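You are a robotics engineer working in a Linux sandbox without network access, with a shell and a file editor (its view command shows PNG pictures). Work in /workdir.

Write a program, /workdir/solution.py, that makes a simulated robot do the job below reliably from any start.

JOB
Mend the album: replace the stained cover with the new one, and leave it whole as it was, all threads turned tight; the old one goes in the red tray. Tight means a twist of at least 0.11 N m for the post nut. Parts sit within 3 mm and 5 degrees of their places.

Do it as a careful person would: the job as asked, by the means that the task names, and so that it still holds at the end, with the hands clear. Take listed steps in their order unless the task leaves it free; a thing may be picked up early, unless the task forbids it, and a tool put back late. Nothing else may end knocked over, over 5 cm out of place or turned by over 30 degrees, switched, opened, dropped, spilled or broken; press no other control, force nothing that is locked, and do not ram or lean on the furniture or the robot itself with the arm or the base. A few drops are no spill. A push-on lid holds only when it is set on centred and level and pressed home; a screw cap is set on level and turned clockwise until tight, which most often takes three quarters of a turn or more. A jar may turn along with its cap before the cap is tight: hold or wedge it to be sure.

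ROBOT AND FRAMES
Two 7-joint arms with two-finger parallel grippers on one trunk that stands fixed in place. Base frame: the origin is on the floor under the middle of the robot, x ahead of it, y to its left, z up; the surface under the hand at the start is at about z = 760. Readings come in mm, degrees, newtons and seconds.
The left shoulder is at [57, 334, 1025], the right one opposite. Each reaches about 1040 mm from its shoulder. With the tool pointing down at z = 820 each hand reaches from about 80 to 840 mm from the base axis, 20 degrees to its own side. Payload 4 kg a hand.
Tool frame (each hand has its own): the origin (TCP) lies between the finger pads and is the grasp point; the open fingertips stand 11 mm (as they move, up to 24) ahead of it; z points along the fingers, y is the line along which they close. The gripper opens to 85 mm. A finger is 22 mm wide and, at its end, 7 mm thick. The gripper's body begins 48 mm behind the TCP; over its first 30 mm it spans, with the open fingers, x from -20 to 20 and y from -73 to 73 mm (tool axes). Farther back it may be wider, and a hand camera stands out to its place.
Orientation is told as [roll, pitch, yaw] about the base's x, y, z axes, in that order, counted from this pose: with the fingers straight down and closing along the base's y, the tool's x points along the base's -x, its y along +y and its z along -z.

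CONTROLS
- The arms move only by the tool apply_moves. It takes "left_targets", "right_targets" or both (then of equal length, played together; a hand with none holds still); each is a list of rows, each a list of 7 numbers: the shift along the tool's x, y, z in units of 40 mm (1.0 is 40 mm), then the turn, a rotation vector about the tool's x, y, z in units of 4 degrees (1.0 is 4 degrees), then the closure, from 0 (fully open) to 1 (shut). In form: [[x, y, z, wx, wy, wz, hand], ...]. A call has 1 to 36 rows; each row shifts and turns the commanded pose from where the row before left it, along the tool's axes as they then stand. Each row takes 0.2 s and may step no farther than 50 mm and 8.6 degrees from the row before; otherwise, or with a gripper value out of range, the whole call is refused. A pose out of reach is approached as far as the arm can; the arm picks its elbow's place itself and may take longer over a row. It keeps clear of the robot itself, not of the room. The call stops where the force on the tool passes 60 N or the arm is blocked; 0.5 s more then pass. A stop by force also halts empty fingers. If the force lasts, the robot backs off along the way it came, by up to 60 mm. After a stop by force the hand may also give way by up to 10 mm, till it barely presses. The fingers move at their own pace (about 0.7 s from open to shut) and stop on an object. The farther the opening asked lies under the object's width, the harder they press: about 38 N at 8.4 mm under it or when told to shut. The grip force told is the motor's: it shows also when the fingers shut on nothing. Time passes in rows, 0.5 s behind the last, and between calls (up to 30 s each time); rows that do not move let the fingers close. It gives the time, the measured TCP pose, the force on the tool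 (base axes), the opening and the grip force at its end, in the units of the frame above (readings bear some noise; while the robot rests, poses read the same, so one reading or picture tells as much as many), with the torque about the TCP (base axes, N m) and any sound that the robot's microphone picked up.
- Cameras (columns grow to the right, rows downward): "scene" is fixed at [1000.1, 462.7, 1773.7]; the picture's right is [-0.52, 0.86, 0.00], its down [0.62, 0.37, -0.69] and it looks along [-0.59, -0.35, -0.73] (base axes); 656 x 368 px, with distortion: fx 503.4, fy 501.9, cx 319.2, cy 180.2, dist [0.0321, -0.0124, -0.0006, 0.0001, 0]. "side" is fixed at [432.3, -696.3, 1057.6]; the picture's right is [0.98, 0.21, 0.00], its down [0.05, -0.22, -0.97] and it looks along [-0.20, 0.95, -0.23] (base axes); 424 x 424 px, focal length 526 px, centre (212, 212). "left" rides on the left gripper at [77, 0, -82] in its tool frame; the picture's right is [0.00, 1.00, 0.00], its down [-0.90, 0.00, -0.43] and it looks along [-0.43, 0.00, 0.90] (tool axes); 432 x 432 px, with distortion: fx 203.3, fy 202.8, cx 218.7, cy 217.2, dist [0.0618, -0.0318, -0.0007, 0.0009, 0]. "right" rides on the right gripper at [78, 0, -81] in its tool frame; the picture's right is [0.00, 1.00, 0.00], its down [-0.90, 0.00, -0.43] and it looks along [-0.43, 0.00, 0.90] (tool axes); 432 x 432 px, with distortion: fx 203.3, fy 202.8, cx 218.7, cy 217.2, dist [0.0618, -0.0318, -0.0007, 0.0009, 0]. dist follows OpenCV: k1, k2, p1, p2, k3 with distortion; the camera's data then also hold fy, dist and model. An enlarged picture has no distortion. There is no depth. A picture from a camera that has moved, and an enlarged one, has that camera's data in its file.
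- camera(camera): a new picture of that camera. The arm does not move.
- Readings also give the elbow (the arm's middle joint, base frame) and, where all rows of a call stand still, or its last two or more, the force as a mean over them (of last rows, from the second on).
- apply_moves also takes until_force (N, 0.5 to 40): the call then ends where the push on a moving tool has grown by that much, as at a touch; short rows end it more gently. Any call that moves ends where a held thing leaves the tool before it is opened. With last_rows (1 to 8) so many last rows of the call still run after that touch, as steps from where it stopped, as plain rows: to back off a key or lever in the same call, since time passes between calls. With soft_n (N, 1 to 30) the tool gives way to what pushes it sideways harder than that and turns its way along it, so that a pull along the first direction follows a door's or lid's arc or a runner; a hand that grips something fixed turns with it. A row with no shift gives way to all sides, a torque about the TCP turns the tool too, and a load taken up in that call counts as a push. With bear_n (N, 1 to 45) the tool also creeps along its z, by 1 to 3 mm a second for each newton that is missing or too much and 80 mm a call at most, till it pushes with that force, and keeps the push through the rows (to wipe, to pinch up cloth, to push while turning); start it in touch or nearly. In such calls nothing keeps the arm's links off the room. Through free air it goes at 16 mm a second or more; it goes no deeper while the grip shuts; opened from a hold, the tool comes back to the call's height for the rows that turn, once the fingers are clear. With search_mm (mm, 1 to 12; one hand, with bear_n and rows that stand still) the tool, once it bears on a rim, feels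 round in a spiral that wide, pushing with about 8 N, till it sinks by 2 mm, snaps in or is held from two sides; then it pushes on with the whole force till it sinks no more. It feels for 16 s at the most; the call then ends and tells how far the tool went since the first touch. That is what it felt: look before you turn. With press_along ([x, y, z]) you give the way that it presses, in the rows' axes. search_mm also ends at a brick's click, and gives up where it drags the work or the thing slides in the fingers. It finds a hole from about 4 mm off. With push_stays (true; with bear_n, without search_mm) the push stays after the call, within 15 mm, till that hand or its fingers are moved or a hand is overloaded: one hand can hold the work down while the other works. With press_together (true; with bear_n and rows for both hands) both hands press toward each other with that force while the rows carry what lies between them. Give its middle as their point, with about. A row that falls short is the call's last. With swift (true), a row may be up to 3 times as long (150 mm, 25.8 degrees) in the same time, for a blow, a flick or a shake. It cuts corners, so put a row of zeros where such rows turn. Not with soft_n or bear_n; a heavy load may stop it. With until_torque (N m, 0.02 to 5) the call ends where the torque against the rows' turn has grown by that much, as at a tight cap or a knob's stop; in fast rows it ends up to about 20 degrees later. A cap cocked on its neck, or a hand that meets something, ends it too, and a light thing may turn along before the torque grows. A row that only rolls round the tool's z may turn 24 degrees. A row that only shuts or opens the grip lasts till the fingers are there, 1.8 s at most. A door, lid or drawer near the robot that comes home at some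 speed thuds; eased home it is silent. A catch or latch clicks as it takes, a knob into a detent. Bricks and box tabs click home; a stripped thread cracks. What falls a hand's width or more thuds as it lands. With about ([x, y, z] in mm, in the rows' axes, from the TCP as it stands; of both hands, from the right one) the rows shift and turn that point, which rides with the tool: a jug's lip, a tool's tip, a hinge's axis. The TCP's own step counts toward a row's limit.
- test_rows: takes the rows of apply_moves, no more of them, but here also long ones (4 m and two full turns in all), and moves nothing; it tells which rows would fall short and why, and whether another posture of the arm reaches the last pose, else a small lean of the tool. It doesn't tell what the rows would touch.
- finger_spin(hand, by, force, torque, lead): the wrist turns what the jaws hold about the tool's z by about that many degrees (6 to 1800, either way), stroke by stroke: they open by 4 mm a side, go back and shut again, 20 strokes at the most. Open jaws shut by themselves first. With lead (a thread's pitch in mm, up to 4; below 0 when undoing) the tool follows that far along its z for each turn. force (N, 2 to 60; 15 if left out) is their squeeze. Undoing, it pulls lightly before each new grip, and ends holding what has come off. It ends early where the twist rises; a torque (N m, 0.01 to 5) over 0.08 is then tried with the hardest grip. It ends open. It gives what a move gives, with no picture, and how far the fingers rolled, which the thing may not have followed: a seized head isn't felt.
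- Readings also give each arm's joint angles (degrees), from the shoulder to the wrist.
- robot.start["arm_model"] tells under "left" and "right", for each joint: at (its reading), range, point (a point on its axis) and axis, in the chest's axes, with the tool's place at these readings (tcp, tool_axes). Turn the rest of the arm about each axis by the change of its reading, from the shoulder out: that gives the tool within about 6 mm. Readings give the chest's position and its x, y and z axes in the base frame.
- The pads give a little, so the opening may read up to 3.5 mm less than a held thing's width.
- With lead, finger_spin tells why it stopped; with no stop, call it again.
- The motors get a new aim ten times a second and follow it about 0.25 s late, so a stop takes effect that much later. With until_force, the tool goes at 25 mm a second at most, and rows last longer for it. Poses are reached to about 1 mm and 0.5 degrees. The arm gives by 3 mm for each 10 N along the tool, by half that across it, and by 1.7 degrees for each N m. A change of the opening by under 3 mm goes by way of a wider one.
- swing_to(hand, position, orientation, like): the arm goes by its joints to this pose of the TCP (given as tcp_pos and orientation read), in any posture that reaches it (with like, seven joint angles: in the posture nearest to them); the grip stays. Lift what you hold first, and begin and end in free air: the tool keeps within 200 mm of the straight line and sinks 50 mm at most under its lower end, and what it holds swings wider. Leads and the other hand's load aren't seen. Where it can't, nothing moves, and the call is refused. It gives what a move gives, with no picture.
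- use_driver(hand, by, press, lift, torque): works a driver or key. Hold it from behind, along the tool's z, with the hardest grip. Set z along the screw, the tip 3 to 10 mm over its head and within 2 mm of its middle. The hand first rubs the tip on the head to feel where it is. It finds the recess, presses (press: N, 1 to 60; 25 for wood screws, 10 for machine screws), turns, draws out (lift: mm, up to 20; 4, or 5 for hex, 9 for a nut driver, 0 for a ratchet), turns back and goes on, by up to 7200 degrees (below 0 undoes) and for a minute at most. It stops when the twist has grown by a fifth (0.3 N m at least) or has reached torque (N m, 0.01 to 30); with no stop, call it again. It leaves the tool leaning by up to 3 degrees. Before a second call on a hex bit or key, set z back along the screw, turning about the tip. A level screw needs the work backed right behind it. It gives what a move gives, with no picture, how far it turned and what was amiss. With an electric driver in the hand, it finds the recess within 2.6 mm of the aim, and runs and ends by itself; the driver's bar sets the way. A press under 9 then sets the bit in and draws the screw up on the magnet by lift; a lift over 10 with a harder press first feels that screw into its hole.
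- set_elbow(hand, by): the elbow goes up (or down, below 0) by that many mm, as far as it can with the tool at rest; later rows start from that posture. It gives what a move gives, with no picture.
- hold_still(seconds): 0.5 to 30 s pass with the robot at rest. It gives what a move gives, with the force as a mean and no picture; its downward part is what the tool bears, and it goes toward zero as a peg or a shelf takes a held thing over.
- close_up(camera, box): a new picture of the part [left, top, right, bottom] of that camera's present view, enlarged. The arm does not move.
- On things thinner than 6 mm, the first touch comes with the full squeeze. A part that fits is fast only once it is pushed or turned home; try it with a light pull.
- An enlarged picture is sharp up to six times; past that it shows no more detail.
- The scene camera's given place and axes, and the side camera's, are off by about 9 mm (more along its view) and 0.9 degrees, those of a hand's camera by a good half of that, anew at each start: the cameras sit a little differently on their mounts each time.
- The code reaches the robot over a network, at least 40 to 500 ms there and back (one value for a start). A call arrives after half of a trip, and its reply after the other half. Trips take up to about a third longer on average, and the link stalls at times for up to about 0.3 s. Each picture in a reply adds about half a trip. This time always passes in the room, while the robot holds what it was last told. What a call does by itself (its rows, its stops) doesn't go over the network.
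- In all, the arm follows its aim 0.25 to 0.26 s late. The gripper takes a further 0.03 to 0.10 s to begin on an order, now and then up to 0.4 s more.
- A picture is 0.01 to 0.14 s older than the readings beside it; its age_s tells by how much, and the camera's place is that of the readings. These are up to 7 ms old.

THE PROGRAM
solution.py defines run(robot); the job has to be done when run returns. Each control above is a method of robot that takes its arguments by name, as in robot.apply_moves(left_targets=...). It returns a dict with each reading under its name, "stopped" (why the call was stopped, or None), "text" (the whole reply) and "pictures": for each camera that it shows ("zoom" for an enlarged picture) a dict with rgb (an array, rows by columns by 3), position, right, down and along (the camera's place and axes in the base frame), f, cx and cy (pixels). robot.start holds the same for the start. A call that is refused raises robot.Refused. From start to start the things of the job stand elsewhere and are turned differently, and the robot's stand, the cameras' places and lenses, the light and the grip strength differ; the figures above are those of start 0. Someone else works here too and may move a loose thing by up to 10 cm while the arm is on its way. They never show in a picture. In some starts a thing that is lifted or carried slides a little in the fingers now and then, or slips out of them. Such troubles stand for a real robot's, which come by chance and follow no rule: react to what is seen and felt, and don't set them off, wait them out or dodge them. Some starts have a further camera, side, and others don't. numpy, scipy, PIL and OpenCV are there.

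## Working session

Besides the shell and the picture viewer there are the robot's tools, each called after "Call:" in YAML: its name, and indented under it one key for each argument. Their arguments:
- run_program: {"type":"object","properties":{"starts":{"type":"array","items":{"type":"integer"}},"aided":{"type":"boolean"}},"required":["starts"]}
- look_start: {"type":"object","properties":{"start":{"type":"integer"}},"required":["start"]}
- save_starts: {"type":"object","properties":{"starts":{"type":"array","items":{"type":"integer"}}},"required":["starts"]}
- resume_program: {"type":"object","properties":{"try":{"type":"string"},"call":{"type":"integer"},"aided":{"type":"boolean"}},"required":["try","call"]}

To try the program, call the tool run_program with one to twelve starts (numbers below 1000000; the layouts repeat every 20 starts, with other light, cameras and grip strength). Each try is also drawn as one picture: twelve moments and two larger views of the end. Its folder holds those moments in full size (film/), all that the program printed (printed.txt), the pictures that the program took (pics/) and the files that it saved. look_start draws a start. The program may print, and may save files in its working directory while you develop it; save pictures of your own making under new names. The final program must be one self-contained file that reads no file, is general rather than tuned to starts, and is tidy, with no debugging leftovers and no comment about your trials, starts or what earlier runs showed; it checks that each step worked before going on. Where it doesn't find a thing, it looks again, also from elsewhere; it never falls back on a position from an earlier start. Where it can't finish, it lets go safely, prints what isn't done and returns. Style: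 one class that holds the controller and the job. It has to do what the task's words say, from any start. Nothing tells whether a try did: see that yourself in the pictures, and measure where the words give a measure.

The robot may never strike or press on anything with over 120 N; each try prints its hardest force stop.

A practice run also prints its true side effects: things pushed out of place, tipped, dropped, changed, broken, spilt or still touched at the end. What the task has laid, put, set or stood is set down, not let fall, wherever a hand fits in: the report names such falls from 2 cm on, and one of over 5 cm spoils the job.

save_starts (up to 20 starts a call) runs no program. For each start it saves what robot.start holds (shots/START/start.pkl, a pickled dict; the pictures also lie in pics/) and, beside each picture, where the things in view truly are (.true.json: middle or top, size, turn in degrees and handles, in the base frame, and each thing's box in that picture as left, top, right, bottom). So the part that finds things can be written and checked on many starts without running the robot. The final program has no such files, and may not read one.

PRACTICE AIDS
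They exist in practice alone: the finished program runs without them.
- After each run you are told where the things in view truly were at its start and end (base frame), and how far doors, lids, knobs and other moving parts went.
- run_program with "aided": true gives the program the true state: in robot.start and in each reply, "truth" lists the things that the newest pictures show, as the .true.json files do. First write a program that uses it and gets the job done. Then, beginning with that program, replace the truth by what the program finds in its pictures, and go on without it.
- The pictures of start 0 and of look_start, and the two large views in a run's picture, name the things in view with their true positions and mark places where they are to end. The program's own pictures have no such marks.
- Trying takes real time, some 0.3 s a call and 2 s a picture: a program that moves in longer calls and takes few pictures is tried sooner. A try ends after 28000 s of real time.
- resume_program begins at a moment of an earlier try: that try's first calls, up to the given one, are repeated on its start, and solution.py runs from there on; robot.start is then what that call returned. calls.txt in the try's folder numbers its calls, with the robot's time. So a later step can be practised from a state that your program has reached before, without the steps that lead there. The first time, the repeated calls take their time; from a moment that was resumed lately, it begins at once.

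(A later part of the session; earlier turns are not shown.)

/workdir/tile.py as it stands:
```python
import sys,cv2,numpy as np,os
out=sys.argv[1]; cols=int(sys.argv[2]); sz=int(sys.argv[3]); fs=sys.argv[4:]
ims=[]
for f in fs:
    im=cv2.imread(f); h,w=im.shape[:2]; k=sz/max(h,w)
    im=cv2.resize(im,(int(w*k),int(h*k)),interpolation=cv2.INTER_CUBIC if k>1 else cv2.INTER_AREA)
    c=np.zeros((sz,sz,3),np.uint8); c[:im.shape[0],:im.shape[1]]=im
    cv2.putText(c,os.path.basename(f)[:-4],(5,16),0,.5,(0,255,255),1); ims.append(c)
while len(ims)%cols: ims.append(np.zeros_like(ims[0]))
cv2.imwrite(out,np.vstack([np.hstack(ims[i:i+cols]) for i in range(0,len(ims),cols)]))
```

```bash
cd /workdir && cat vis.py
```

```text
"""Mend a post-bound album: swap its stained cover for the new one.

The left hand does the work and finds everything with its own camera. A pose is a 4 x 4 frame,
a place is [x, y, z, roll, pitch, yaw], all in mm and degrees. A part's frame has its origin on
the part's underside, midway between the post holes, x along the spine and z up. The hand's
frame is the tool's, turned so that z points up the wrist and x away from the camera.
"""
import itertools
from types import SimpleNamespace

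import cv2
import numpy as np
from scipy.optimize import least_squares
from scipy.spatial.transform import Rotation

X, Y, Z, ROLL, PITCH, YAW = range(6)
STEP, RIM, LINE, FLANK = range(4)   # kinds of edge: of a block, of a hole, printed, of a round side

FLIP = np.diag([-1.0, 1.0, -1.0])   # between the tool's axes and the hand's
TIP = 24.0                          # the fingertips below the TCP
POST_X = 42.0                       # the posts, from the middle of the spine
PAGES_TOP, BAR_TOP, STRIP_TOP, THREAD_TOP, POST_TOP = 22.0, 33.0, 39.0, 45.0, 49.0
TRAY_FLOOR = 4.0


def frame(x=0.0, y=0.0, z=0.0, roll=0.0, pitch=0.0, yaw=0.0):
    pose = np.eye(4)
    pose[:3, :3] = Rotation.from_euler("xyz", [roll, pitch, yaw], degrees=True).as_matrix()
    pose[:3, 3] = x, y, z
    return pose


def place_of(pose, yaw_near=0.0):
    """The place of a pose, its yaw within half a turn of the given one."""
    pitch = np.degrees(np.arcsin(np.clip(-pose[2, 0], -1, 1)))
    roll, yaw = np.degrees(np.arctan2([pose[2, 1], pose[1, 0]], [pose[2, 2], pose[0, 0]]))
    return np.array([*pose[:3, 3], roll, pitch, yaw_near + wrap(yaw - yaw_near)])


def to_base(pose, points):
    return np.asarray(points, float) @ pose[:3, :3].T + pose[:3, 3]


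def to_local(pose, points):
    return (np.asarray(points, float) - pose[:3, 3]) @ pose[:3, :3]


def heading(pose):
    return place_of(pose)[YAW]


def lean(pose):
    return np.degrees(np.arccos(np.clip(pose[2, 2], -1, 1)))


def wrap(angle, period=360.0):
    return (angle + period / 2) % period - period / 2


def apart(a, b):
    """The distance of two poses, seen from above."""
    return np.linalg.norm(a[:2, 3] - b[:2, 3])


def ramp(value, low, high):
    return np.clip((value - low) / (high - low), 0, 1)


def grid(*axes):
    return np.array(list(itertools.product(*axes)), float)


def path(corners, z, kind=STEP):
    """Edge samples as rows of point, tangent, the side (up or down) of their face, and kind."""
    samples = []
    for a, b in zip(corners, corners[1:]):
        length = np.hypot(*np.subtract(b, a))
        tangent = np.subtract(b, a) / length
        samples += [[*(a + tangent * s), z, *tangent, 0, 1, kind]
                    for s in np.linspace(2.5, length - 2.5, max(5, int(length / 4)))]
    return np.array(samples)


def rectangle(x0, x1, y0, y1, z, kind=STEP):
    return path([(x0, y0), (x1, y0), (x1, y1), (x0, y1), (x0, y0)], z, kind)


def ring(x, radius, z, count=16, side=1, kind=RIM):
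    turns = np.arange(count) * 2 * np.pi / count
    return np.array([[x + radius * c, radius * s, z, -s, c, 0, side, kind]
                     for c, s in zip(np.cos(turns), np.sin(turns))])


def flanks(x, radius, z0, z1):
    """The two outlines of an upright cylinder; in place of a side they carry their radius."""
    return np.array([[x, 0, z, 0, 0, 1, r, FLANK] for z in np.linspace(z0, z1, 8) for r in (-radius, radius)])


def post(x, foot):
    """A post that shows from the height foot upward."""
    return np.vstack([flanks(x, 2.5, foot + 2, POST_TOP - 2.5),
                      ring(x, 2.5, POST_TOP - 2), ring(x, 1.5, POST_TOP)])


def holes(radius, z):
    return np.vstack([ring(-POST_X, radius, z), ring(POST_X, radius, z)])


# What a part looks like: edges, and patches (colour, weight, x0, x1, y0, y1) at the height face,
# whose weighted mean colours must sum to more than likeness. Its boxes are what the hand must miss.
COVER_EDGES = np.vstack([rectangle(-64.4, 64.4, -87.3, -23.2, 3, LINE),
                         path([(-75, -12), (-75, -97.6), (75, -97.6), (75, -12)], 2.7),
                         path([(75, -12), (75, 12), (-75, 12), (-75, -12)], 10.4)])
COVER_PATCHES = [("blue", 0.6, -72, 72, -96, -14), ("blue", -0.6, -84, 84, -107, 14),
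                 ("red", 0.15, -73, 73, -11, 11), ("blue", -0.3, -73, 73, -10, 12)]
COVER = dict(boxes=[(-75, 75, -98, 12, 0, 3), (-75, 75, -12, 12, 0, 11)], face=5, period=360)
NUT = SimpleNamespace(
    edges=np.vstack([ring(0, 10.73, 12.9, 48, 1, STEP), ring(0, 10.73, 2.9, 48, -1, STEP), flanks(0, 10.8, 4, 12),
                     ring(0, 3.35, 13, 24), ring(0, 3.35, 0, 24, -1), ring(0, 8, 0, 24, -1)]),
    patches=[("brass", 1.3, -8, 8, -8, 8), ("brass", -1.3, -22, 22, -22, 22)], likeness=0.25,
    boxes=[(-11, 11, -11, 11, 0, 13)], face=10, period=0)
PARTS = {
    "new cover": SimpleNamespace(
        edges=np.vstack([COVER_EDGES, holes(4.15, 11)]),
        patches=COVER_PATCHES + [("blue", 0.4, -45, 15, -80, -35)], likeness=0.45, **COVER),
    "stained cover": SimpleNamespace(
        edges=COVER_EDGES,
        patches=COVER_PATCHES + [("light", 0.2, -45, 15, -80, -35), ("blue", -0.7, -45, 15, -80, -35),
                                 ("blue", 0.3, 48, 72, -94, -16), ("blue", 0.2, -72, -60, -94, -16)],
        likeness=0.38, **COVER),
    "album": SimpleNamespace(
        edges=np.vstack([rectangle(-71, 71, -94, 10.2, PAGES_TOP),
                         post(-POST_X, PAGES_TOP), post(POST_X, PAGES_TOP)]),
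        patches=[("light", 2.0, -71, 71, -94, 10), ("light", -2.0, -84, 84, -107, 23),
                 ("brass", 0.5, -48, -36, -6, 6), ("brass", 0.5, 36, 48, -6, 6)], likeness=0.3,
        boxes=[(-75, 75, -98, 12, 0, PAGES_TOP)] + [(x - 3, x + 3, -3, 3, 0, POST_TOP) for x in (-POST_X, POST_X)],
        face=PAGES_TOP, period=360),
    "strip": SimpleNamespace(
        edges=np.vstack([rectangle(-62, 62, -9, 9, 5.2), holes(3.44, 5)]),
        patches=[("wood", 1.6, -61, 61, -8, 8), ("wood", -1.6, -72, 72, -18, 18)], likeness=0.25,
        boxes=[(-62, 62, -9, 9, 0, 6)], face=6, period=180),
    "near nut": NUT,
    "far nut": NUT,
    "tray": SimpleNamespace(
        edges=np.vstack([path([(-82, -76), (82, -76)], 22), path([(97, -62), (97, 62)], 22),
                         path([(82, 76), (-82, 76)], 22), path([(-97, 62), (-97, -62)], 22)]),
        patches=[("red", 2.6, -96, 96, -76, 76), ("red", -1.1, -76, 76, -56, 56),
                 ("red", -1.0, -120, 120, -100, 100)], likeness=0.45,
        boxes=[(-97, 97, -77, 77, 0, TRAY_FLOOR), (-97, 97, -77, -70, 0, 22), (-97, 97, 70, 77, 0, 22),
               (-97, -90, -77, 77, 0, 22), (90, 97, -77, 77, 0, 22)], face=18, period=180),
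    "cover rest": SimpleNamespace(
        boxes=[(-54, -44, -88, 2, -12, 0), (44, 54, -88, 2, -12, 0), (-54, 54, -49, -37, -12, 0)]),
}


def corners_of(part):
    return np.vstack([grid(box[0:2], box[2:4], box[4:6]) for box in part.boxes])


def middle_of(part):
    corners = corners_of(part)
    return (corners.min(0) + corners.max(0)) / 2


def make_view(picture, mount, hand, opening, load):
    """An undistorted picture with its camera, the hand, and the load (its pose in the hand, part)."""
    camera = np.eye(4)
    camera[:3, :3] = Rotation.from_matrix(np.transpose([picture[k] for k in ("right", "down", "along")])).as_matrix()
    camera[:3, 3] = picture["position"]
    rgb, focal, centre = picture["rgb"], picture["f"], np.array([picture["cx"], picture["cy"]]) - 0.5
    if picture.get("dist") is not None:
        real, ideal = [np.array([[focal, 0, centre[0]], [0, fy, centre[1]], [0, 0, 1]]) for fy in (picture["fy"], focal)]
        rgb = cv2.undistort(rgb, real, np.array(picture["dist"], float), None, ideal)
    return SimpleNamespace(rgb=rgb.astype(np.float32) / 255, camera=camera @ mount, focal=focal, centre=centre,
                           hand=hand, opening=opening, load=load, filtered={})


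def project(view, points):
    local = to_local(view.camera, points)
    return view.focal * local[..., :2] / np.maximum(local[..., 2:], 1) + view.centre


def in_sight(view, points):
    """Which points lie in the picture and are hidden neither by the gripper nor by its load."""
    pixels = project(view, points)
    seen = ((pixels > 2) & (pixels < np.array(view.rgb.shape[1::-1]) - 3)).all(-1)
    eye = to_local(view.hand, view.camera[:3, 3])
    ray = to_local(view.hand, points) - eye
    for x, lowest, gap in ((-12, -TIP, view.opening / 2), (12, -TIP, view.opening / 2),
                           (-20, 12, view.opening / 2), (-20, 42, 0)):
        reach = (x - eye[X]) / np.maximum(ray[..., X], 1e-6)
        hit = eye + ray * reach[..., None]
        seen &= ~((reach < 1) & (hit[..., Z] > lowest - 1) & (abs(hit[..., Y]) > gap - 1.5))
    if view.load is not None:
        in_hand, part = view.load
        eye, ray = to_local(in_hand, eye), ray @ in_hand[:3, :3]
        hit = eye + ray * ((part.face - eye[Z]) / np.minimum(ray[..., Z], -1e-6))[..., None]
        x0, x1, y0, y1 = np.add(part.boxes[0][:4], [-6, 6, -4, 4])
        seen &= ~((x0 < hit[..., X]) & (hit[..., X] < x1) & (y0 < hit[..., Y]) & (hit[..., Y] < y1))
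    return seen


def colours_at(view, points):
    """How much (0 to 1) of each colour the picture shows at a sheet of points; nil out of sight."""
    rgb = cv2.remap(cv2.GaussianBlur(view.rgb, (0, 0), 0.7), project(view, points).astype(np.float32),
                    None, cv2.INTER_LINEAR)
    r, g, b = np.moveaxis(rgb, -1, 0)
    dark, bright = np.percentile(view.rgb[::4, ::4, 1], [35, 99])
    dark = min(dark, 0.45 * bright)
    light = ramp((g - dark) / (bright - dark), 0.22, 0.42)
    red = ramp((r - g) / (r + g + 0.08), 0.15, 0.21)
    colours = {"blue": ramp((b - r) / (b + r + 0.08), 0.06, 0.14), "red": red, "light": light,
               "brass": ramp((g - b) / (g + b + 0.2), 0.18, 0.3),
               "wood": light * ramp((r - b) / (r + b + 0.08), 0.04, 0.1) * (1 - red)}
    colours["bare"] = 1 - np.max([colours["blue"], red, colours["brass"], ramp(light, 0.6, 1)], axis=0)
    seen = in_sight(view, points)
    return {name: (share * seen).astype(np.float32) for name, share in colours.items()}


def sheet(x0, x1, y0, y1, z, grain):
    x, y = np.mgrid[x0:x1 + grain:grain, y0:y1 + grain:grain]
    return np.stack([x, y, np.full(x.shape, z)], -1)


def likeness(view, part, pose):
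    return sum(weight * colours_at(view, to_base(pose, sheet(*area, part.face, 2.0)))[colour].mean()
               for colour, weight, *area in part.patches)


def rough_poses(view, part, near, reach):
    """Level poses, as high as near and within reach of it, where the colours are like the part's."""
    size = 1.35 * np.abs([patch[2:] for patch in part.patches]).max()
    grain, (x, y, z) = (1.5 if part is NUT else 3.0), near[:3, 3]
    points = sheet(x - reach - size, x + reach + size, y - reach - size, y + reach + size, z + part.face, grain)
    colours = colours_at(view, points)
    half = int(size / grain)
    offsets = sheet(-half, half, -half, half, 0, 1) * grain
    best, best_yaw = np.full(points.shape[:2], -1.0), np.zeros(points.shape[:2])
    for yaw in np.arange(-part.period / 2, part.period / 2 + 1, 5.0):
        u, v, _ = np.moveaxis(to_local(frame(yaw=yaw), offsets), -1, 0)
        kernels = {}
        for colour, weight, x0, x1, y0, y1 in part.patches:
            inside = ((x0 <= u) & (u <= x1) & (y0 <= v) & (v <= y1)).astype(np.float32)
            kernels[colour] = kernels.get(colour, 0) + inside * (weight / inside.sum())
        score = sum(cv2.filter2D(colours[colour], -1, kernel, borderType=cv2.BORDER_CONSTANT)
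                    for colour, kernel in kernels.items())
        best_yaw[score > best] = yaw
        best = np.maximum(best, score)
    best[np.linalg.norm(points[..., :2] - (x, y), axis=-1) > reach] = -1
    found = []
    while best.max() > part.likeness and len(found) < 4:
        top = np.unravel_index(best.argmax(), best.shape)
        found.append(frame(*points[top][:2], z, yaw=best_yaw[top]))
        best[np.linalg.norm(points - points[top], axis=-1) < size / 2] = -1
    return found


def facing_edges(view, edges, pose):
    """The edge samples that face the camera, with the flanks moved out to the outline."""
    side, kind = edges[:, 6], edges[:, 7]
    to_eye = to_local(pose, view.camera[:3, 3]) - edges[:, :3]
    to_eye /= np.linalg.norm(to_eye, axis=1, keepdims=True)
    sideways = np.cross(edges[:, 3:6], to_eye)
    aslant = np.linalg.norm(sideways, axis=1) + 1e-9
    moved = edges.copy()
    moved[:, :3] += sideways * ((kind == FLANK) * side / aslant)[:, None]
    return moved[np.where(kind == FLANK, aslant > 0.25,
                          (side * to_eye[:, Z] > 0.15) | (kind == STEP) & (sideways[:, Z] < -0.15))]


def visible_edges(view, edges, pose):
    """The model's edges that this view shows: points in the part, normals in the picture, kinds."""
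    edges = facing_edges(view, edges, pose)
    edges = edges[in_sight(view, to_base(pose, edges[:, :3]))]
    along = (project(view, to_base(pose, edges[:, :3] + 0.1 * edges[:, 3:6]))
             - project(view, to_base(pose, edges[:, :3])))
    return edges[:, :3], along[:, ::-1] * [1, -1] / (np.linalg.norm(along, axis=1, keepdims=True) + 1e-9), edges[:, 7]


def edge_strength(view, pixels, normals, kind, blur):
    """How clearly (0 to 1) an edge with each sample's normal runs through each of its pixels."""
    if blur not in view.filtered:
        gy, gx = np.gradient(cv2.GaussianBlur(view.rgb, (0, 0), blur) * blur, axis=(0, 1))
        (rxy, rxx), ryy = np.gradient(gx[..., 0] * blur), np.gradient(gy[..., 0] * blur, axis=0)
        view.filtered[blur] = (np.dstack([(gx * gx).sum(2), 2 * (gx * gy).sum(2), (gy * gy).sum(2)]),
                               -np.dstack([rxx, 2 * rxy, ryy]))
    form = np.c_[normals[:, 0] ** 2, normals.prod(1), normals[:, 1] ** 2][:, None].astype(np.float32)
    step, line = [np.maximum((cv2.remap(image, pixels.astype(np.float32), None, cv2.INTER_CUBIC) * form).sum(2), 0)
                  for image in view.filtered[blur]]
    strength = np.where((kind == LINE)[:, None], 2 * line, np.sqrt(step))
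    return strength / (strength + 0.04)


def search(views, edges, pose, spreads):
    """The pose with the clearest edges, by ever narrower random samples about the best so far."""
    random = np.random.default_rng(0)
    best = random.normal(0, spreads, (40, 6))
    best -= best.mean(0)
    for _ in range(12):
        changes = random.multivariate_normal(best.mean(0), 1.2 * np.cov(best.T), 400)
        turns = Rotation.from_euler("xyz", changes[:, 3:], degrees=True).as_matrix()
        score = -0.002 * np.sum((changes / np.maximum(spreads, 1e-3)) ** 2, axis=1)
        for view in views:
            points, normals, kind = visible_edges(view, edges, pose @ frame(*best.mean(0)))
            if len(points):
                pixels = project(view, to_base(pose, (turns @ points.T).transpose(2, 0, 1) + changes[:, :3]))
                blur = float(np.clip(round(np.median(pixels.std(1)) / 3), 1, 4))
                score += edge_strength(view, pixels, normals, kind, blur).mean(0) / len(views)
        best = changes[np.argsort(score)[-30:]]
    return pose @ frame(*best[-1])


def match(view, edges, pose, window):
    """For each visible edge sample, the strongest edge within window pixels across it."""
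    points, normals, kind = visible_edges(view, edges, pose)
    if not len(points):
        return points, normals, normals, kind
    pixels = project(view, to_base(pose, points))
    offsets = np.arange(-window, window + 0.25, 0.5)
    strength = edge_strength(view, pixels[:, None] + offsets[:, None] * normals[:, None], normals, kind, 1.0)
    peak = (strength * (1 - 0.15 * (offsets / window) ** 2)).argmax(1)
    inner = np.clip(peak, 1, len(offsets) - 2)
    a, b, c = [strength[np.arange(len(inner)), inner + k] for k in (-1, 0, 1)]
    shift = offsets[inner] + np.clip(0.25 * (a - c) / np.minimum(a - 2 * b + c, -1e-6), -0.5, 0.5)
    return points, normals, pixels + shift[:, None] * normals, b * ((peak == inner) & (b > 0.15))


def solve(views, matches, pose, spreads, camera_spreads=(0,) * 6):
    """Least squares for the pose and for an error that all the views' cameras share."""
    spreads = np.r_[spreads, camera_spreads].astype(float)
    free = np.flatnonzero(spreads)

    def unpack(values):
        change = np.zeros(12)
        change[free] = values
        return pose @ frame(*change[:6]), frame(*change[6:])

    def misses(values):
        tried, error = unpack(values)
        found = [0.3 * values / spreads[free]]
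        for view, (points, normals, pixels, weight) in zip(views, matches):
            lens = SimpleNamespace(camera=view.camera @ error, focal=view.focal, centre=view.centre)
            found.append(np.sum((project(lens, to_base(tried, points)) - pixels) * normals, axis=1) * weight)
        return np.concatenate(found)

    start = np.zeros(len(free))
    if any(camera_spreads):
        start = least_squares(misses, start).x
    return unpack(least_squares(misses, start, loss="cauchy", f_scale=0.4, max_nfev=30).x)


def agreement(view, edges, pose):
    """The share of the visible edges that the picture bears out; nil when few are visible."""
    points, _, pixels, weight = match(view, edges, pose, 3.0)
    if len(points) <= 0.3 * len(facing_edges(view, edges, pose)):
        return 0.0
    miss = np.linalg.norm(project(view, to_base(pose, points)) - pixels, axis=1)
    scale = view.focal / np.linalg.norm(pose[:3, 3] - view.camera[:3, 3])
    return float(np.mean((weight > 0.15) & (miss < max(1.0, 0.3 * scale))))


def fit(views, edges, pose, spreads):
    """The pose that fits the views, and how well. Spreads tell how far each axis may be off."""
    found = []
    for start in (pose, search(views, edges, pose, spreads)):
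        for window in (4.0, 3.0, 2.0):
            start, _ = solve(views, [match(view, edges, start, window) for view in views], start, spreads)
        found.append((start, np.mean([agreement(view, edges, start) for view in views])))
    return max(found, key=lambda result: result[1])
```

```bash
cd /workdir && cat mech.py exp.py off.py
```

```text
import numpy as np, cv2, pickle
from scipy.spatial.transform import Rotation as Rot
DOWN=np.diag([-1.,1,-1])
def down(yaw): return Rot.from_euler('z',yaw,degrees=True).as_matrix()@DOWN
def closure(mm): return float(np.clip(np.interp(mm,[0,21.1,30.1,34.4,43.2,85],[1,.75,.65,.6,.5,0]),0,1))
class M:
    def __init__(s,robot):
        s.r=robot; s.last=robot.start; s.h='left'
        s.p,s.R=s.meas(); s.g=closure(s.last['left_opening']) if s.last['left_gripper_force']<3 else 1.; s.n=1
        s.yaw=s.last['left_orientation'][2]
        if s.last['left_joint angles'][6]<60 and s.yaw<60: s.yaw+=360
    def meas(s):
        return np.array(s.last['left_tcp_pos'],float),Rot.from_euler('xyz',s.last['left_orientation'],degrees=True).as_matrix()@DOWN
    def rows_to(s,p=None,yaw=None,step=45,rate=24):
        p=s.p if p is None else np.array(p,float); yaw=s.yaw if yaw is None else yaw
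        d=p-s.p; dy=yaw-s.yaw
        fix=Rot.from_matrix(s.R.T@down(s.yaw)).as_rotvec()
        rows=[]
        if np.linalg.norm(fix)>1e-3:
            rows.append([0,0,0,*(np.degrees(fix)/4),s.g]); s.R=down(s.yaw)
        pure=np.linalg.norm(d[:2])<1e-6 and abs(d[2])<2
        n=int(max(1,np.ceil(np.linalg.norm(d)/step),np.ceil(abs(dy)/(rate if pure else min(rate,8)))))
        for i in range(n):
            rows.append([*(s.R.T@d/n/40),0,0,-dy/n/4,s.g]); s.yaw+=dy/n; s.R=down(s.yaw)
        s.p=p
        return rows
    def grip_row(s,g): s.g=g; return [[0,0,0,0,0,0,g]]
    def wait(s,n): return [[0,0,0,0,0,0,s.g]]*n
    def play(s,rows,free=True,**kw):
        for i in range(0,len(rows),36):
            s.last=s.r.apply_moves(left_targets=[[float(x) for x in r] for r in rows[i:i+36]],**kw)
        s.after(free,'bear_n' in kw); return s.last
    def after(s,free,reset=False):
        p,R=s.meas()
        if s.last['stopped'] or reset or 'out of reach' in s.last['text']:
            s.p=p; y=s.last['left_orientation'][2]; s.yaw+=(y-s.yaw+180)%360-180; s.R=R; s.n=1
        elif free:
            s.n+=1; s.p=s.p+(p-s.p)*max(1/s.n,.2)
    def go(s,p=None,yaw=None,g=None,step=45,free=True,**kw):
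        if g is not None: s.g=g
        return s.play(s.rows_to(p,yaw,step),free,**kw)
    def settle(s,p,tol=.45):
        p=np.array(p,float)
        s.play(s.rows_to(p)+s.wait(1))
        for i in range(4):
            e=p-s.meas()[0]
            if np.linalg.norm(e[:2])<tol and abs(e[2])<.9: break
            s.play(s.rows_to(s.p+.7*e)+s.wait(1))
    def spin(s,**kw):
        s.last=s.r.finger_spin(hand='left',**kw); s.after(False,True); s.g=closure(s.last['left_opening'])
    def show(s,tag):
        o=s.last;h='left'
        extra=[l[:150] for l in o['text'].split('\n') if not l.startswith(('t:','left_','right_','chest','left joints','right joints'))]
        print(tag,o['t'],o[h+'_tcp_pos'],o[h+'_orientation'],'F',o[h+'_contact_force'],'T',o[h+'_torque'][2],'op',o[h+'_opening'],o[h+'_gripper_force'],'j7',o[h+'_joint angles'][6],o.get("left joints allow a turn about the tool's z of",''),extra or '')
    def look(s,tag,box=None,names=()):
        o=s.r.camera(camera='left') if box is None else s.r.close_up(camera='left',box=box)
        pic=o['pictures']['left' if box is None else 'zoom']
        s.T=[t for t in o.get('truth',[]) if 'centre' in t]
        pickle.dump(dict(pic=pic,tcp=s.meas(),truth=s.T,opening=s.last['left_opening']),open(f'v_{tag}.pkl','wb')); cv2.imwrite(f'v_{tag}.png',pic['rgb'][:,:,::-1])
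        if names: print('  truth',tag,[(t['name'],t['centre'],t['yaw'],t['tilt']) for t in s.T if t['name'] in names])
    def get(s,name,near=None):
        c=[t for t in s.T if t['name']==name]
        if near is not None: c.sort(key=lambda t:np.linalg.norm(np.array(t['centre'][:2])-near[:2]))
        return np.array(c[0]['centre']),c[0]['yaw']
BOX=[90,60,350,320]; NB=[180,220,260,300]
def fwd(yaw,d,side=0):
    a=np.radians(yaw); return np.array([d*np.cos(a)-side*np.sin(a),d*np.sin(a)+side*np.cos(a),0])
def at(c,z): return np.array([c[0],c[1],z],float)

def run(robot):
    m=M(robot)
    p=np.array(robot.start['right_tcp_pos']); d=(np.array([400,-450,1150])-p)/9/40
    robot.apply_moves(right_targets=[[-d[0],d[1],-d[2],0,0,0,0]]*9)
    m.go([340,-200,950],102,g=closure(30)); m.play(m.wait(2))
    for tag,yaw in(('sideA',102),('sideB',12)):
        m.go(None,yaw); m.play(m.wait(2)); o=robot.close_up(camera='side',box=[110,60,320,270]); pickle.dump((o['pictures']['zoom'],m.meas(),m.last['left_opening']),open(tag+'.pkl','wb'))
    f=lambda e:'%.1f,%.1f'%tuple(e[:2])
    for q in([336,90,870],[412,127,870],[560,20,870]):
      q=np.array(q,float)
      for yaw in(268,10):
        for mode in 'ABC':
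            m.go(q+[0,0,10]+fwd(yaw,72),yaw); out=[]
            if mode=='A':
                m.settle(q,.3); out.append(f(m.meas()[0]-q))
                for i in range(4): m.play(m.rows_to(m.p-[0,0,2]),False); out.append(f(m.meas()[0]-q))
            else:
                m.play(m.rows_to(q+[0,0,8]),False)
                for i in range(8):
                    e=m.meas()[0]-q; out.append(f(e)); e[2]=0
                    m.play(m.rows_to(m.p-(.8 if mode=='B' else .5)*e-[0,0,2]),False)
            print(q[0],yaw,mode,' '.join(out),m.last['left_orientation'][:2])
from vis import *
import pickle,glob,time,os
np.set_printoptions(precision=2,suppress=True,linewidth=220)
def V(f,mount=np.eye(4),load=None):
    d=pickle.load(open(f,'rb')); H=np.eye(4); H[:3,:3]=d['tcp'][1]@FLIP; H[:3,3]=d['tcp'][0]
    v=make_view(d['pic'],mount,H,d['opening'],load); v.truth=d.get('truth',[]); return v
NM={'strip':'spine strip','near nut':'post nut','far nut':'post nut','tray':'red tray'}
def true(v,name,p=None):
    p=v.hand[:2,3] if p is None else p
    t=min([t for t in v.truth if t['name']==NM.get(name,name) and 'centre' in t],key=lambda t:np.linalg.norm(np.array(t['centre'][:2])-p))
    return frame(*t['centre'][:2],t['foot_top_z'][0],yaw=t['yaw']+90)@frame(y=43 if 'cover' in name or name=='album' else 0)
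def diff(a,b): return place_of(np.linalg.inv(b)@a)
def draw(v,items,sc=1):
    im=cv2.resize((v.rgb*255).astype('u1'),None,fx=sc,fy=sc,interpolation=cv2.INTER_CUBIC)
    for e,p in items:
        pts,n,px,w=match(v,e,p,3.); s=v.focal/np.linalg.norm(p[:3,3]-v.camera[:3,3])
        for u,q,ww in zip(project(v,to_base(p,pts)),px,w):
            cv2.circle(im,tuple(int(x) for x in ((u+.5)*sc-.5)*8),10,(0,255,0) if ww>.15 and np.linalg.norm(u-q)<max(1,.3*s) else (255,0,255),-1,cv2.LINE_AA,3)
    return im[:,:,::-1]
def calib(vs,name,guess):
    E=PARTS[name].edges; ms=[match(v,E,fit([v],E,guess,(8,8,10,1,1,3))[0],2.) for v in vs]; M=np.eye(4); pose=guess
    for k in range(3):
        pose,err=solve(vs,ms,pose,(20,20,0,0,0,10),(8,8,8,1,1,1)); M=M@err
        for v in vs: v.camera=v.camera@err
        ms=[match(v,E,pose,2.5) for v in vs]
    return pose,M,[round(agreement(v,E,pose),2) for v in vs]
RUNS=['runs/013_start3']+sorted(glob.glob('runs/014*'))
if __name__=='__main__':
    MM={}
    for r in RUNS:
        vs=[V(r+f'/v_cal{k}.pkl') for k in range(4)]; T=true(vs[0],'stained cover'); t=time.time()
        p,MM[r],q=calib(vs,'stained cover',T@frame(5,-5,0,0,0,3)); print(r,diff(p,T),place_of(MM[r]),q,'%.1f'%(time.time()-t))
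    pickle.dump(MM,open('mounts.pkl','wb'))
```

View /workdir/start0/pics/000_scene.png

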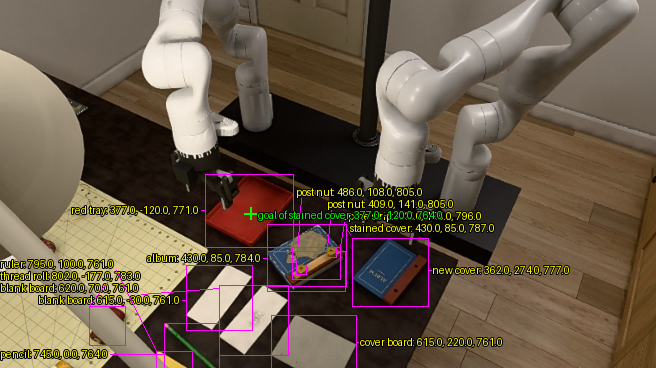

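```bash
cd /workdir && ls runs runs/014_start2 && cat runs/014_start2/printed.txt | cut -c1-260 | head -90
```

```text
runs:
002_start0
003_start0
004_start0
005_start0
005_start1
005_start2
006_start0
007_start0
008_start21
008_start22
008_start23
008_start24
008_start25
008_start26
008_start27
008_start28
009_start0
010_start1
011_start1
011_start2
012_start3
013_start2
013_start3
013_start4
013_start5
014_start2
014_start4
014_start5
014_start6
015_start0

runs/014_start2:
calls.txt
film
film.png
pics
printed.txt
solution.py
v_bare.pkl
v_bare.png
v_cal0.pkl
v_cal0.png
v_cal1.pkl
v_cal1.png
v_cal2.pkl
v_cal2.png
v_cal3.pkl
v_cal3.png
v_final.pkl
v_final.png
v_final2.pkl
v_final2.png
v_intray.pkl
v_intray.png
v_n_above.pkl
v_n_above.png
v_n_hand.pkl
v_n_hand.png
v_n_hold.pkl
v_n_hold.png
v_n_on.pkl
v_n_on.png
v_n_pre.pkl
v_n_pre.png
v_n_view.pkl
v_n_view.png
v_o_pre.pkl
v_o_pre.png
v_o_tray.pkl
v_o_tray.png
v_o_view.pkl
v_o_view.png
v_over.pkl
v_over.png
v_r0above.pkl
v_r0above.png
v_r0grip.pkl
v_r0grip.png
v_r0post.pkl
v_r0post.png
v_r0post2.pkl
v_r0post2.png
v_r0pre.pkl
v_r0pre.png
v_r0top.pkl
v_r0top.png
v_r1above.pkl
v_r1above.png
v_r1grip.pkl
v_r1grip.png
v_r1post.pkl
v_r1post.png
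v_r1post2.pkl
v_r1post2.png
v_r1pre.pkl
v_r1pre.png
v_r1top.pkl
v_r1top.png
v_s_pre.pkl
v_s_pre.png
v_s_view.pkl
v_s_view.png
v_t_above.pkl
v_t_above.png
v_t_hold.pkl
v_t_hold.png
v_t_on.pkl
v_t_on.png
v_t_pre.pkl
v_t_pre.png
v_t_view.pkl
v_t_view.png
v_u0off.pkl
v_u0off.png
v_u0parked.pkl
v_u0parked.png
v_u0pre.pkl
v_u0pre.png
v_u0top.pkl
v_u0top.png
v_u1off.pkl
v_u1off.png
v_u1parked.pkl
v_u1parked.png
v_u1pre.pkl
v_u1pre.png
v_u1top.pkl
v_u1top.png
v_x.pkl
v_x.png
[431. 360. 760.] 374.90265403168326
pull 112.8 [329.0, 94.2, 838.6] 268 Fz 0.5 T -0.02 op 20.8  alb 41.0
down 120.7 [499.0, -48.9, 786.6] 88 Fz 1.1 T -0.02 op 20.8 stopped in row 5 (left hand): the force on the tool changed  alb 41.0
pull 215.3 [391.9, 150.3, 837.4] 268 Fz -0.7 T 0.01 op 20.5  alb 46.0
down 223.2 [498.4, -105.7, 786.1] 88 Fz 2.0 T 0.01 op 20.5 stopped in row 5 (left hand): the force on the tool changed  alb 46.0
tray 254.4 [378.2, -76.8, 792.4] 0 Fz 0.6 T -0.01 op 24.6 stopped in row 6 (left hand): the force on the tool changed  alb 46.0
cover(0, 0) 285.2 [365.0, 119.3, 809.5] 46 Fz 0.2 T -0.01 op 24.8 stopped in row 17 (left hand): the force on the tool changed alb 46.0
(array([396.,  89., 784.]), 46.0) (array([395.,  90., 787.]), 46.0)
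strip(0, 0) 310.8 [365.4, 119.1, 818.2] 46 Fz 0.3 T 0.01 op 17.9 stopped in row 11 (left hand): the force on the tool changed alb 46.0
(array([396.,  89., 784.]), 46.0) (array([365., 118., 796.]), 46.0)
nut(0, 0) 342.7 [336.5, 90.1, 834.3] 268 Fz -0.4 T 0.0 op 20.7 stopped in row 4 (left hand): the force on the tool changed  alb 46.0
nut(0.9, 0) 346.3 [336.5, 88.5, 831.3] 268 Fz 0.8 T -0.04 op 20.7 stopped in row 5 (left hand): the force on the tool changed  alb 46.0
 on0 288 351.0 [337.2, 88.0, 830.3] -20 Fz 5.8 T -0.01 op 20.7  alb 46.0
     (array([337.,  88., 811.]), 160.0)
 pull 364.5 [336.9, 88.6, 832.4] -20 Fz -3.9 T -0.02 op 20.6  alb 46.0
 on3 1152 388.7 [337.1, 88.1, 827.8] -20 Fz 2.8 T -0.06 op 20.8  alb 37.0
     (array([337.,  88., 808.]), 17.0)
 on6 2016 421.6 [334.6, 86.2, 825.2] -20 Fz 2.8 T 0.02 op 20.6  alb 36.0
     (array([334.,  86., 806.]), -128.0)
 on7 2196 434.7 [336.4, 84.2, 824.6] 89 Fz 0.2 T -0.05 op 20.9 stopped in row 1 (left hand): the torque grew by the amount  alb 31.0
     (array([337.,  84., 805.]), 54.0)
 more 436.0 [336.5, 84.1, 824.5] 85 Fz 11.1 T 0.26 op 21.3  alb 31.0
     (array([337.,  84., 805.]), 51.0)
 more 437.3 [336.8, 83.7, 824.4] 81 Fz 8.8 T 0.26 op 21.3  alb 30.0
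     (array([337.,  84., 805.]), 48.0)
nut(0, 0) 465.8 [409.1, 127.4, 833.2] 268 Fz 1.3 T -0.03 op 20.8 stopped in row 4 (left hand): the force on the tool changed  alb 30.0
nut(0.9, 0) 473.1 [412.2, 126.4, 832.7] 268 Fz 0.2 T 0.03 op 20.8 stopped in row 4 (left hand): the force on the tool changed  alb 30.0
 on0 288 477.7 [412.6, 126.4, 832.0] -20 Fz -2.2 T 0.01 op 20.8  alb -42.0
     (array([413., 126., 814.]), 160.0)
 pull 489.7 [411.8, 126.3, 831.4] -20 Fz -2.6 T -0.06 op 21.0  alb -42.0
 on3 1152 511.1 [412.0, 126.7, 828.9] -20 Fz 0.4 T -0.05 op 21.2  alb -45.0
     (array([413., 127., 808.]), 17.0)
 on6 2016 544.8 [412.7, 126.3, 825.7] -20 Fz 2.0 T -0.04 op 21.0  alb -49.0
     (array([413., 126., 806.]), -127.0)
 on7 2291 560.5 [415.2, 125.6, 824.4] -7 Fz -0.3 T -0.04 op 21.2 stopped in row 1 (left hand): the torque grew by the amount  alb -54.0
     (array([414., 126., 805.]), -42.0)
 more 561.8 [415.5, 125.4, 824.3] -10 Fz 10.3 T 0.22 op 21.2  alb -54.0
     (array([415., 126., 805.]), -44.0)
 more 563.0 [416.2, 125.0, 824.0] -14 Fz 8.5 T 0.21 op 21.2  alb -55.0
     (array([415., 125., 805.]), -47.0)
['stopped', 'text', 't', 'left_tcp_pos', 'left_orientation', 'left_contact_force', 'left_mean force', 'left_torque', 'left_opening', 'left_gripper_force', 'left_joint angles', 'left_elbow', 'right_tcp_pos', 'right_orientation', 'right_contact_force', 'right_me
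```

```bash
cd /workdir && sed -n '69,200p' runs/014_start2/solution.py; python3 tile.py t.png 4 432 runs/014_start2/v_{over,cal0,u0top,u0pre,u0parked,s_view,o_view,bare,n_hold,n_hand,n_above,t_hold}.png
```

```text
def run(robot):
    m=M(robot); m.T=[t for t in robot.start['truth'] if 'centre' in t]; K={}
    p=np.array(robot.start['right_tcp_pos']); d=(np.array([400,-400,1080])-p)/8/40
    robot.apply_moves(right_targets=[[-d[0],d[1],-d[2],0,0,0,0]]*8)
    def see(tag,c=None,r=90):
        box=None
        if c is not None:
            p,R=m.meas(); l=R.T@(np.array(c)-p)-[77,0,-82]; z=l@[-.43,0,.9]
            u=218+203*l[1]/z; v=217+203*(l@[-.9,0,-.43])/z; h=min(max(36,203*r/z+14),215)
            u,v=np.clip([u,v],h,431-h); box=[int(u-h),int(v-h),int(u-h)+int(2*h),int(v-h)+int(2*h)]
        m.look(tag,box)
        for t in m.T: K[t['name']]=(np.array(t['centre']),t.get('yaw',0)+90)
    def st(tag):
        o=m.last; print(tag,o['t'],o['left_tcp_pos'],round(m.yaw),'Fz',o['left_contact_force'][2],'T',o['left_torque'][2],'op',o['left_opening'],(o['stopped'] or '')[:60],'alb',K['album'][1])
    def goto(p,yaw=None,**k):
        m.go(p,yaw,**k); m.play(m.wait(1))
        if 'left the tool' in (m.last['stopped'] or '') : raise SystemExit
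    def O(n='album'): return K[n][0]+fwd(K[n][1],0,43),K[n][1]
    goto([450,50,1080],0); see('over')
    P,y=O(); C=at(K['album'][0],790)
    for k,(dy,f,s,z) in enumerate([(0,30,50,920),(0,30,-50,880),(100,20,0,950),(190,30,0,880)]):
        goto(at(C,z)+fwd(y+dy,f,s),y+dy); see(f'cal{k}',C,100)
    Tr=K['red tray'][0]; parks=[Tr+[122,70,0],Tr+[122,15,0]]; SP=at(K['new cover'][0],760)+[0,95,0]
    if SP[1]-Tr[1]>495: SP=Tr+[0,-105,0]
    print(SP,np.hypot(SP[0]-57,SP[1]-334))
    for k,sg in enumerate((-1,1)):
        P,y=O(); n=P+fwd(y,42*sg)
        goto(at(n,850)+fwd(-20,72),-20,g=closure(31)); see(f'u{k}top',at(n,810),16); n,_=m.get('post nut',n)
        m.go(at(n,850)); m.settle(at(n,825)); see(f'u{k}pre',at(n,810),16)
        for i in range(8):
            m.play(m.grip_row(.82)+m.rows_to(None,268),False)
            if i<7: m.play(m.grip_row(closure(30))+m.rows_to(None,-20)); m.settle(at(n,825+.8*(i+1)),.7)
        m.play(m.rows_to(m.p+[0,0,8])+m.wait(4),False); see(f'u{k}off',m.p-[0,0,14],16); st('pull')
        m.go(at(parks[k],840),268-36*5,step=30); m.go(at(parks[k],791)); m.go(at(parks[k],778),step=2,until_force=2.5); st('down')
        m.play(m.grip_row(closure(32))+m.rows_to(at(parks[k],860))); see(f'u{k}parked',at(parks[k],770),40)
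    P,y=O(); goto(at(P,880)+fwd(y,40),y); see('s_view',at(P,799),75); S,ys=K['spine strip']
    m.go(at(S,840),ys); m.settle(at(S,818)); see('s_pre',at(S,799)-fwd(ys,15),70); m.play(m.grip_row(closure(12))+m.wait(1),False)
    m.go(at(S,838),step=6); m.go(at(SP,838),0,step=30); m.go(at(SP,791)); m.go(at(SP,778),step=2,until_force=2.5)
    m.play(m.grip_row(closure(34))+m.rows_to(at(SP,860)))
    goto(at(P,880)+fwd(y,40),y); see('o_view',at(K['album'][0],790),100); G,yc=O('stained cover')
    m.go(at(G,840),yc); m.settle(at(G,810.5)); see('o_pre',at(G,790)+fwd(yc,-15,-30),85); m.play(m.grip_row(1.)+m.wait(1),False)
    m.go(at(G,842),step=6); G=Tr+[0,43,0]; goto(at(G,850)+[30,0,0],0,step=30); see('o_tray'); m.go(at(G,842)); m.go(at(G,800)); m.go(at(G,785),step=2,until_force=2.5); st('tray')
    m.play(m.grip_row(closure(34))+m.rows_to(at(G,900))); goto(at(Tr,930)+[40,0,0]); see('intray',Tr,130)
    P,y=O(); goto(at(P,880)+fwd(y,40),y); see('bare',at(K['album'][0],790),100)
    def lower(tag,P,z0,z1,ok):
        for j,off in enumerate([(0,0),(.9,0),(-.9,0),(0,.9),(0,-.9),(.9,.9),(-.9,-.9),(-.9,.9),(.9,-.9)]):
            m.settle(at(P,z0)+[*off,0],.3); m.go(at(m.p,z1),step=2,until_force=2.5); st(f'{tag}{off}')
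            if m.meas()[0][2]<ok: return
            m.go(at(m.p,z0))
        raise SystemExit
    G,yn=O('new cover'); goto(at(G,880)+fwd(yn,40),yn); see('n_view',K['new cover'][0],100); G,yn=O('new cover')
    m.go(at(G,840)); m.settle(at(G,800.5)); see('n_pre',at(G,780)+fwd(yn,-15,-30),85); m.play(m.grip_row(1.)+m.wait(1),False); m.go(at(G,845),step=15)
    goto(at(P,845)+fwd(y,55,-45),y,step=30); see('n_hold',at(P,795)+fwd(y,-10,0),65); see('n_hand',m.p+fwd(y,-15,-30)-[0,0,20],85)
    P,y=O(); goto(at(P,841),y); see('n_above',m.p+fwd(y,-15,-30)-[0,0,20],85)
    lower('cover',P,840,805,813); m.play(m.grip_row(closure(34))+m.rows_to(at(P,860)))
    goto(at(P,880)+fwd(y,40),y); see('n_on',at(K['album'][0],790),100); print(K['album'],K['new cover'])
    goto(at(SP,860)+[40,0,0],0); see('t_view',at(SP,766),75); S,ys=K['spine strip']
    m.go(at(S,830),ys); m.settle(at(S,785.3)); see('t_pre',at(S,766)-fwd(ys,15),70); m.play(m.grip_row(closure(12))+m.wait(1),False); m.go(at(S,842),step=15)
    P,y=O(); goto(at(P,842)+fwd(y,55,-45),y,step=30); see('t_hold',at(P,800)+fwd(y,-10,0),65)
    goto(at(P,837)); see('t_above',m.p+fwd(y,-15)-[0,0,20],70)
    lower('strip',P,837,812,821); m.play(m.grip_row(closure(31))+m.rows_to(at(P,860)))
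    goto(at(P,880)+fwd(y,40),y); see('t_on',at(P,799),75); print(K['album'],K['spine strip'])
    for k,sg in enumerate((-1,1)):
        U=parks[k]; goto(at(U,860),88); goto(at(U,830)+fwd(88,72)); see(f'r{k}top',at(U,770),16); U,_=m.get('post nut',U)
        m.go(at(U,830)); m.settle(at(U,786)); see(f'r{k}pre',at(U,770),16); m.play(m.grip_row(.85)+m.wait(1),False); see(f'r{k}grip',at(U,770),16)
        P,y=O(); Q=P+fwd(y,42*sg); m.go(at(U,842),step=20); goto(at(Q,842)+fwd(268,72),268,step=30); see(f'r{k}post',at(Q,805),12)
        P,y=O(); Q=P+fwd(y,42*sg); goto(at(Q,845)+fwd(268,30)); see(f'r{k}post2',at(Q,805),12)
        goto(at(Q,839)); see(f'r{k}above',m.p-[0,0,17],16)
        lower('nut',Q,838,828,833); tot=0
        for i in range(11):
            y0=m.yaw; z0=m.meas()[0][2]
            if tot<2000: m.play(m.grip_row(.85)+m.rows_to(m.p-[0,0,1.2],-20),False)
            else: m.play(m.grip_row(1.)+m.rows_to(None,-20,rate=8),False,bear_n=9,until_torque=.22)
            tot+=y0-m.yaw
            if i==1: m.play(m.rows_to(m.p+[0,0,3])+m.wait(4),False); st(' pull'); m.play(m.rows_to(m.p-[0,0,3]),False)
            if i in(0,3) or i>5: see('x',m.p-[0,0,14],16); st(f' on{i} {tot:.0f}'); print('    ',m.get('post nut',Q))
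            if m.last['stopped']: break
            m.play(m.grip_row(closure(30))+m.rows_to(None,268)); m.settle(at(m.p,max(825,831-tot/360)),.7)
        for i in range(2): m.play(m.rows_to(None,m.yaw-4,rate=2),False,bear_n=9); see('x',m.p-[0,0,14],16); st(' more'); print('    ',m.get('post nut',Q))
        m.play(m.grip_row(closure(34))+m.rows_to(at(m.p,870)))
    P,y=O(); goto(at(P,880)+fwd(y,40),y); see('final',at(K['album'][0],790),100); goto(at(P,880)+fwd(y,40,-70),y); see('final2',at(P,799),75); print(list(m.last.keys()))
```

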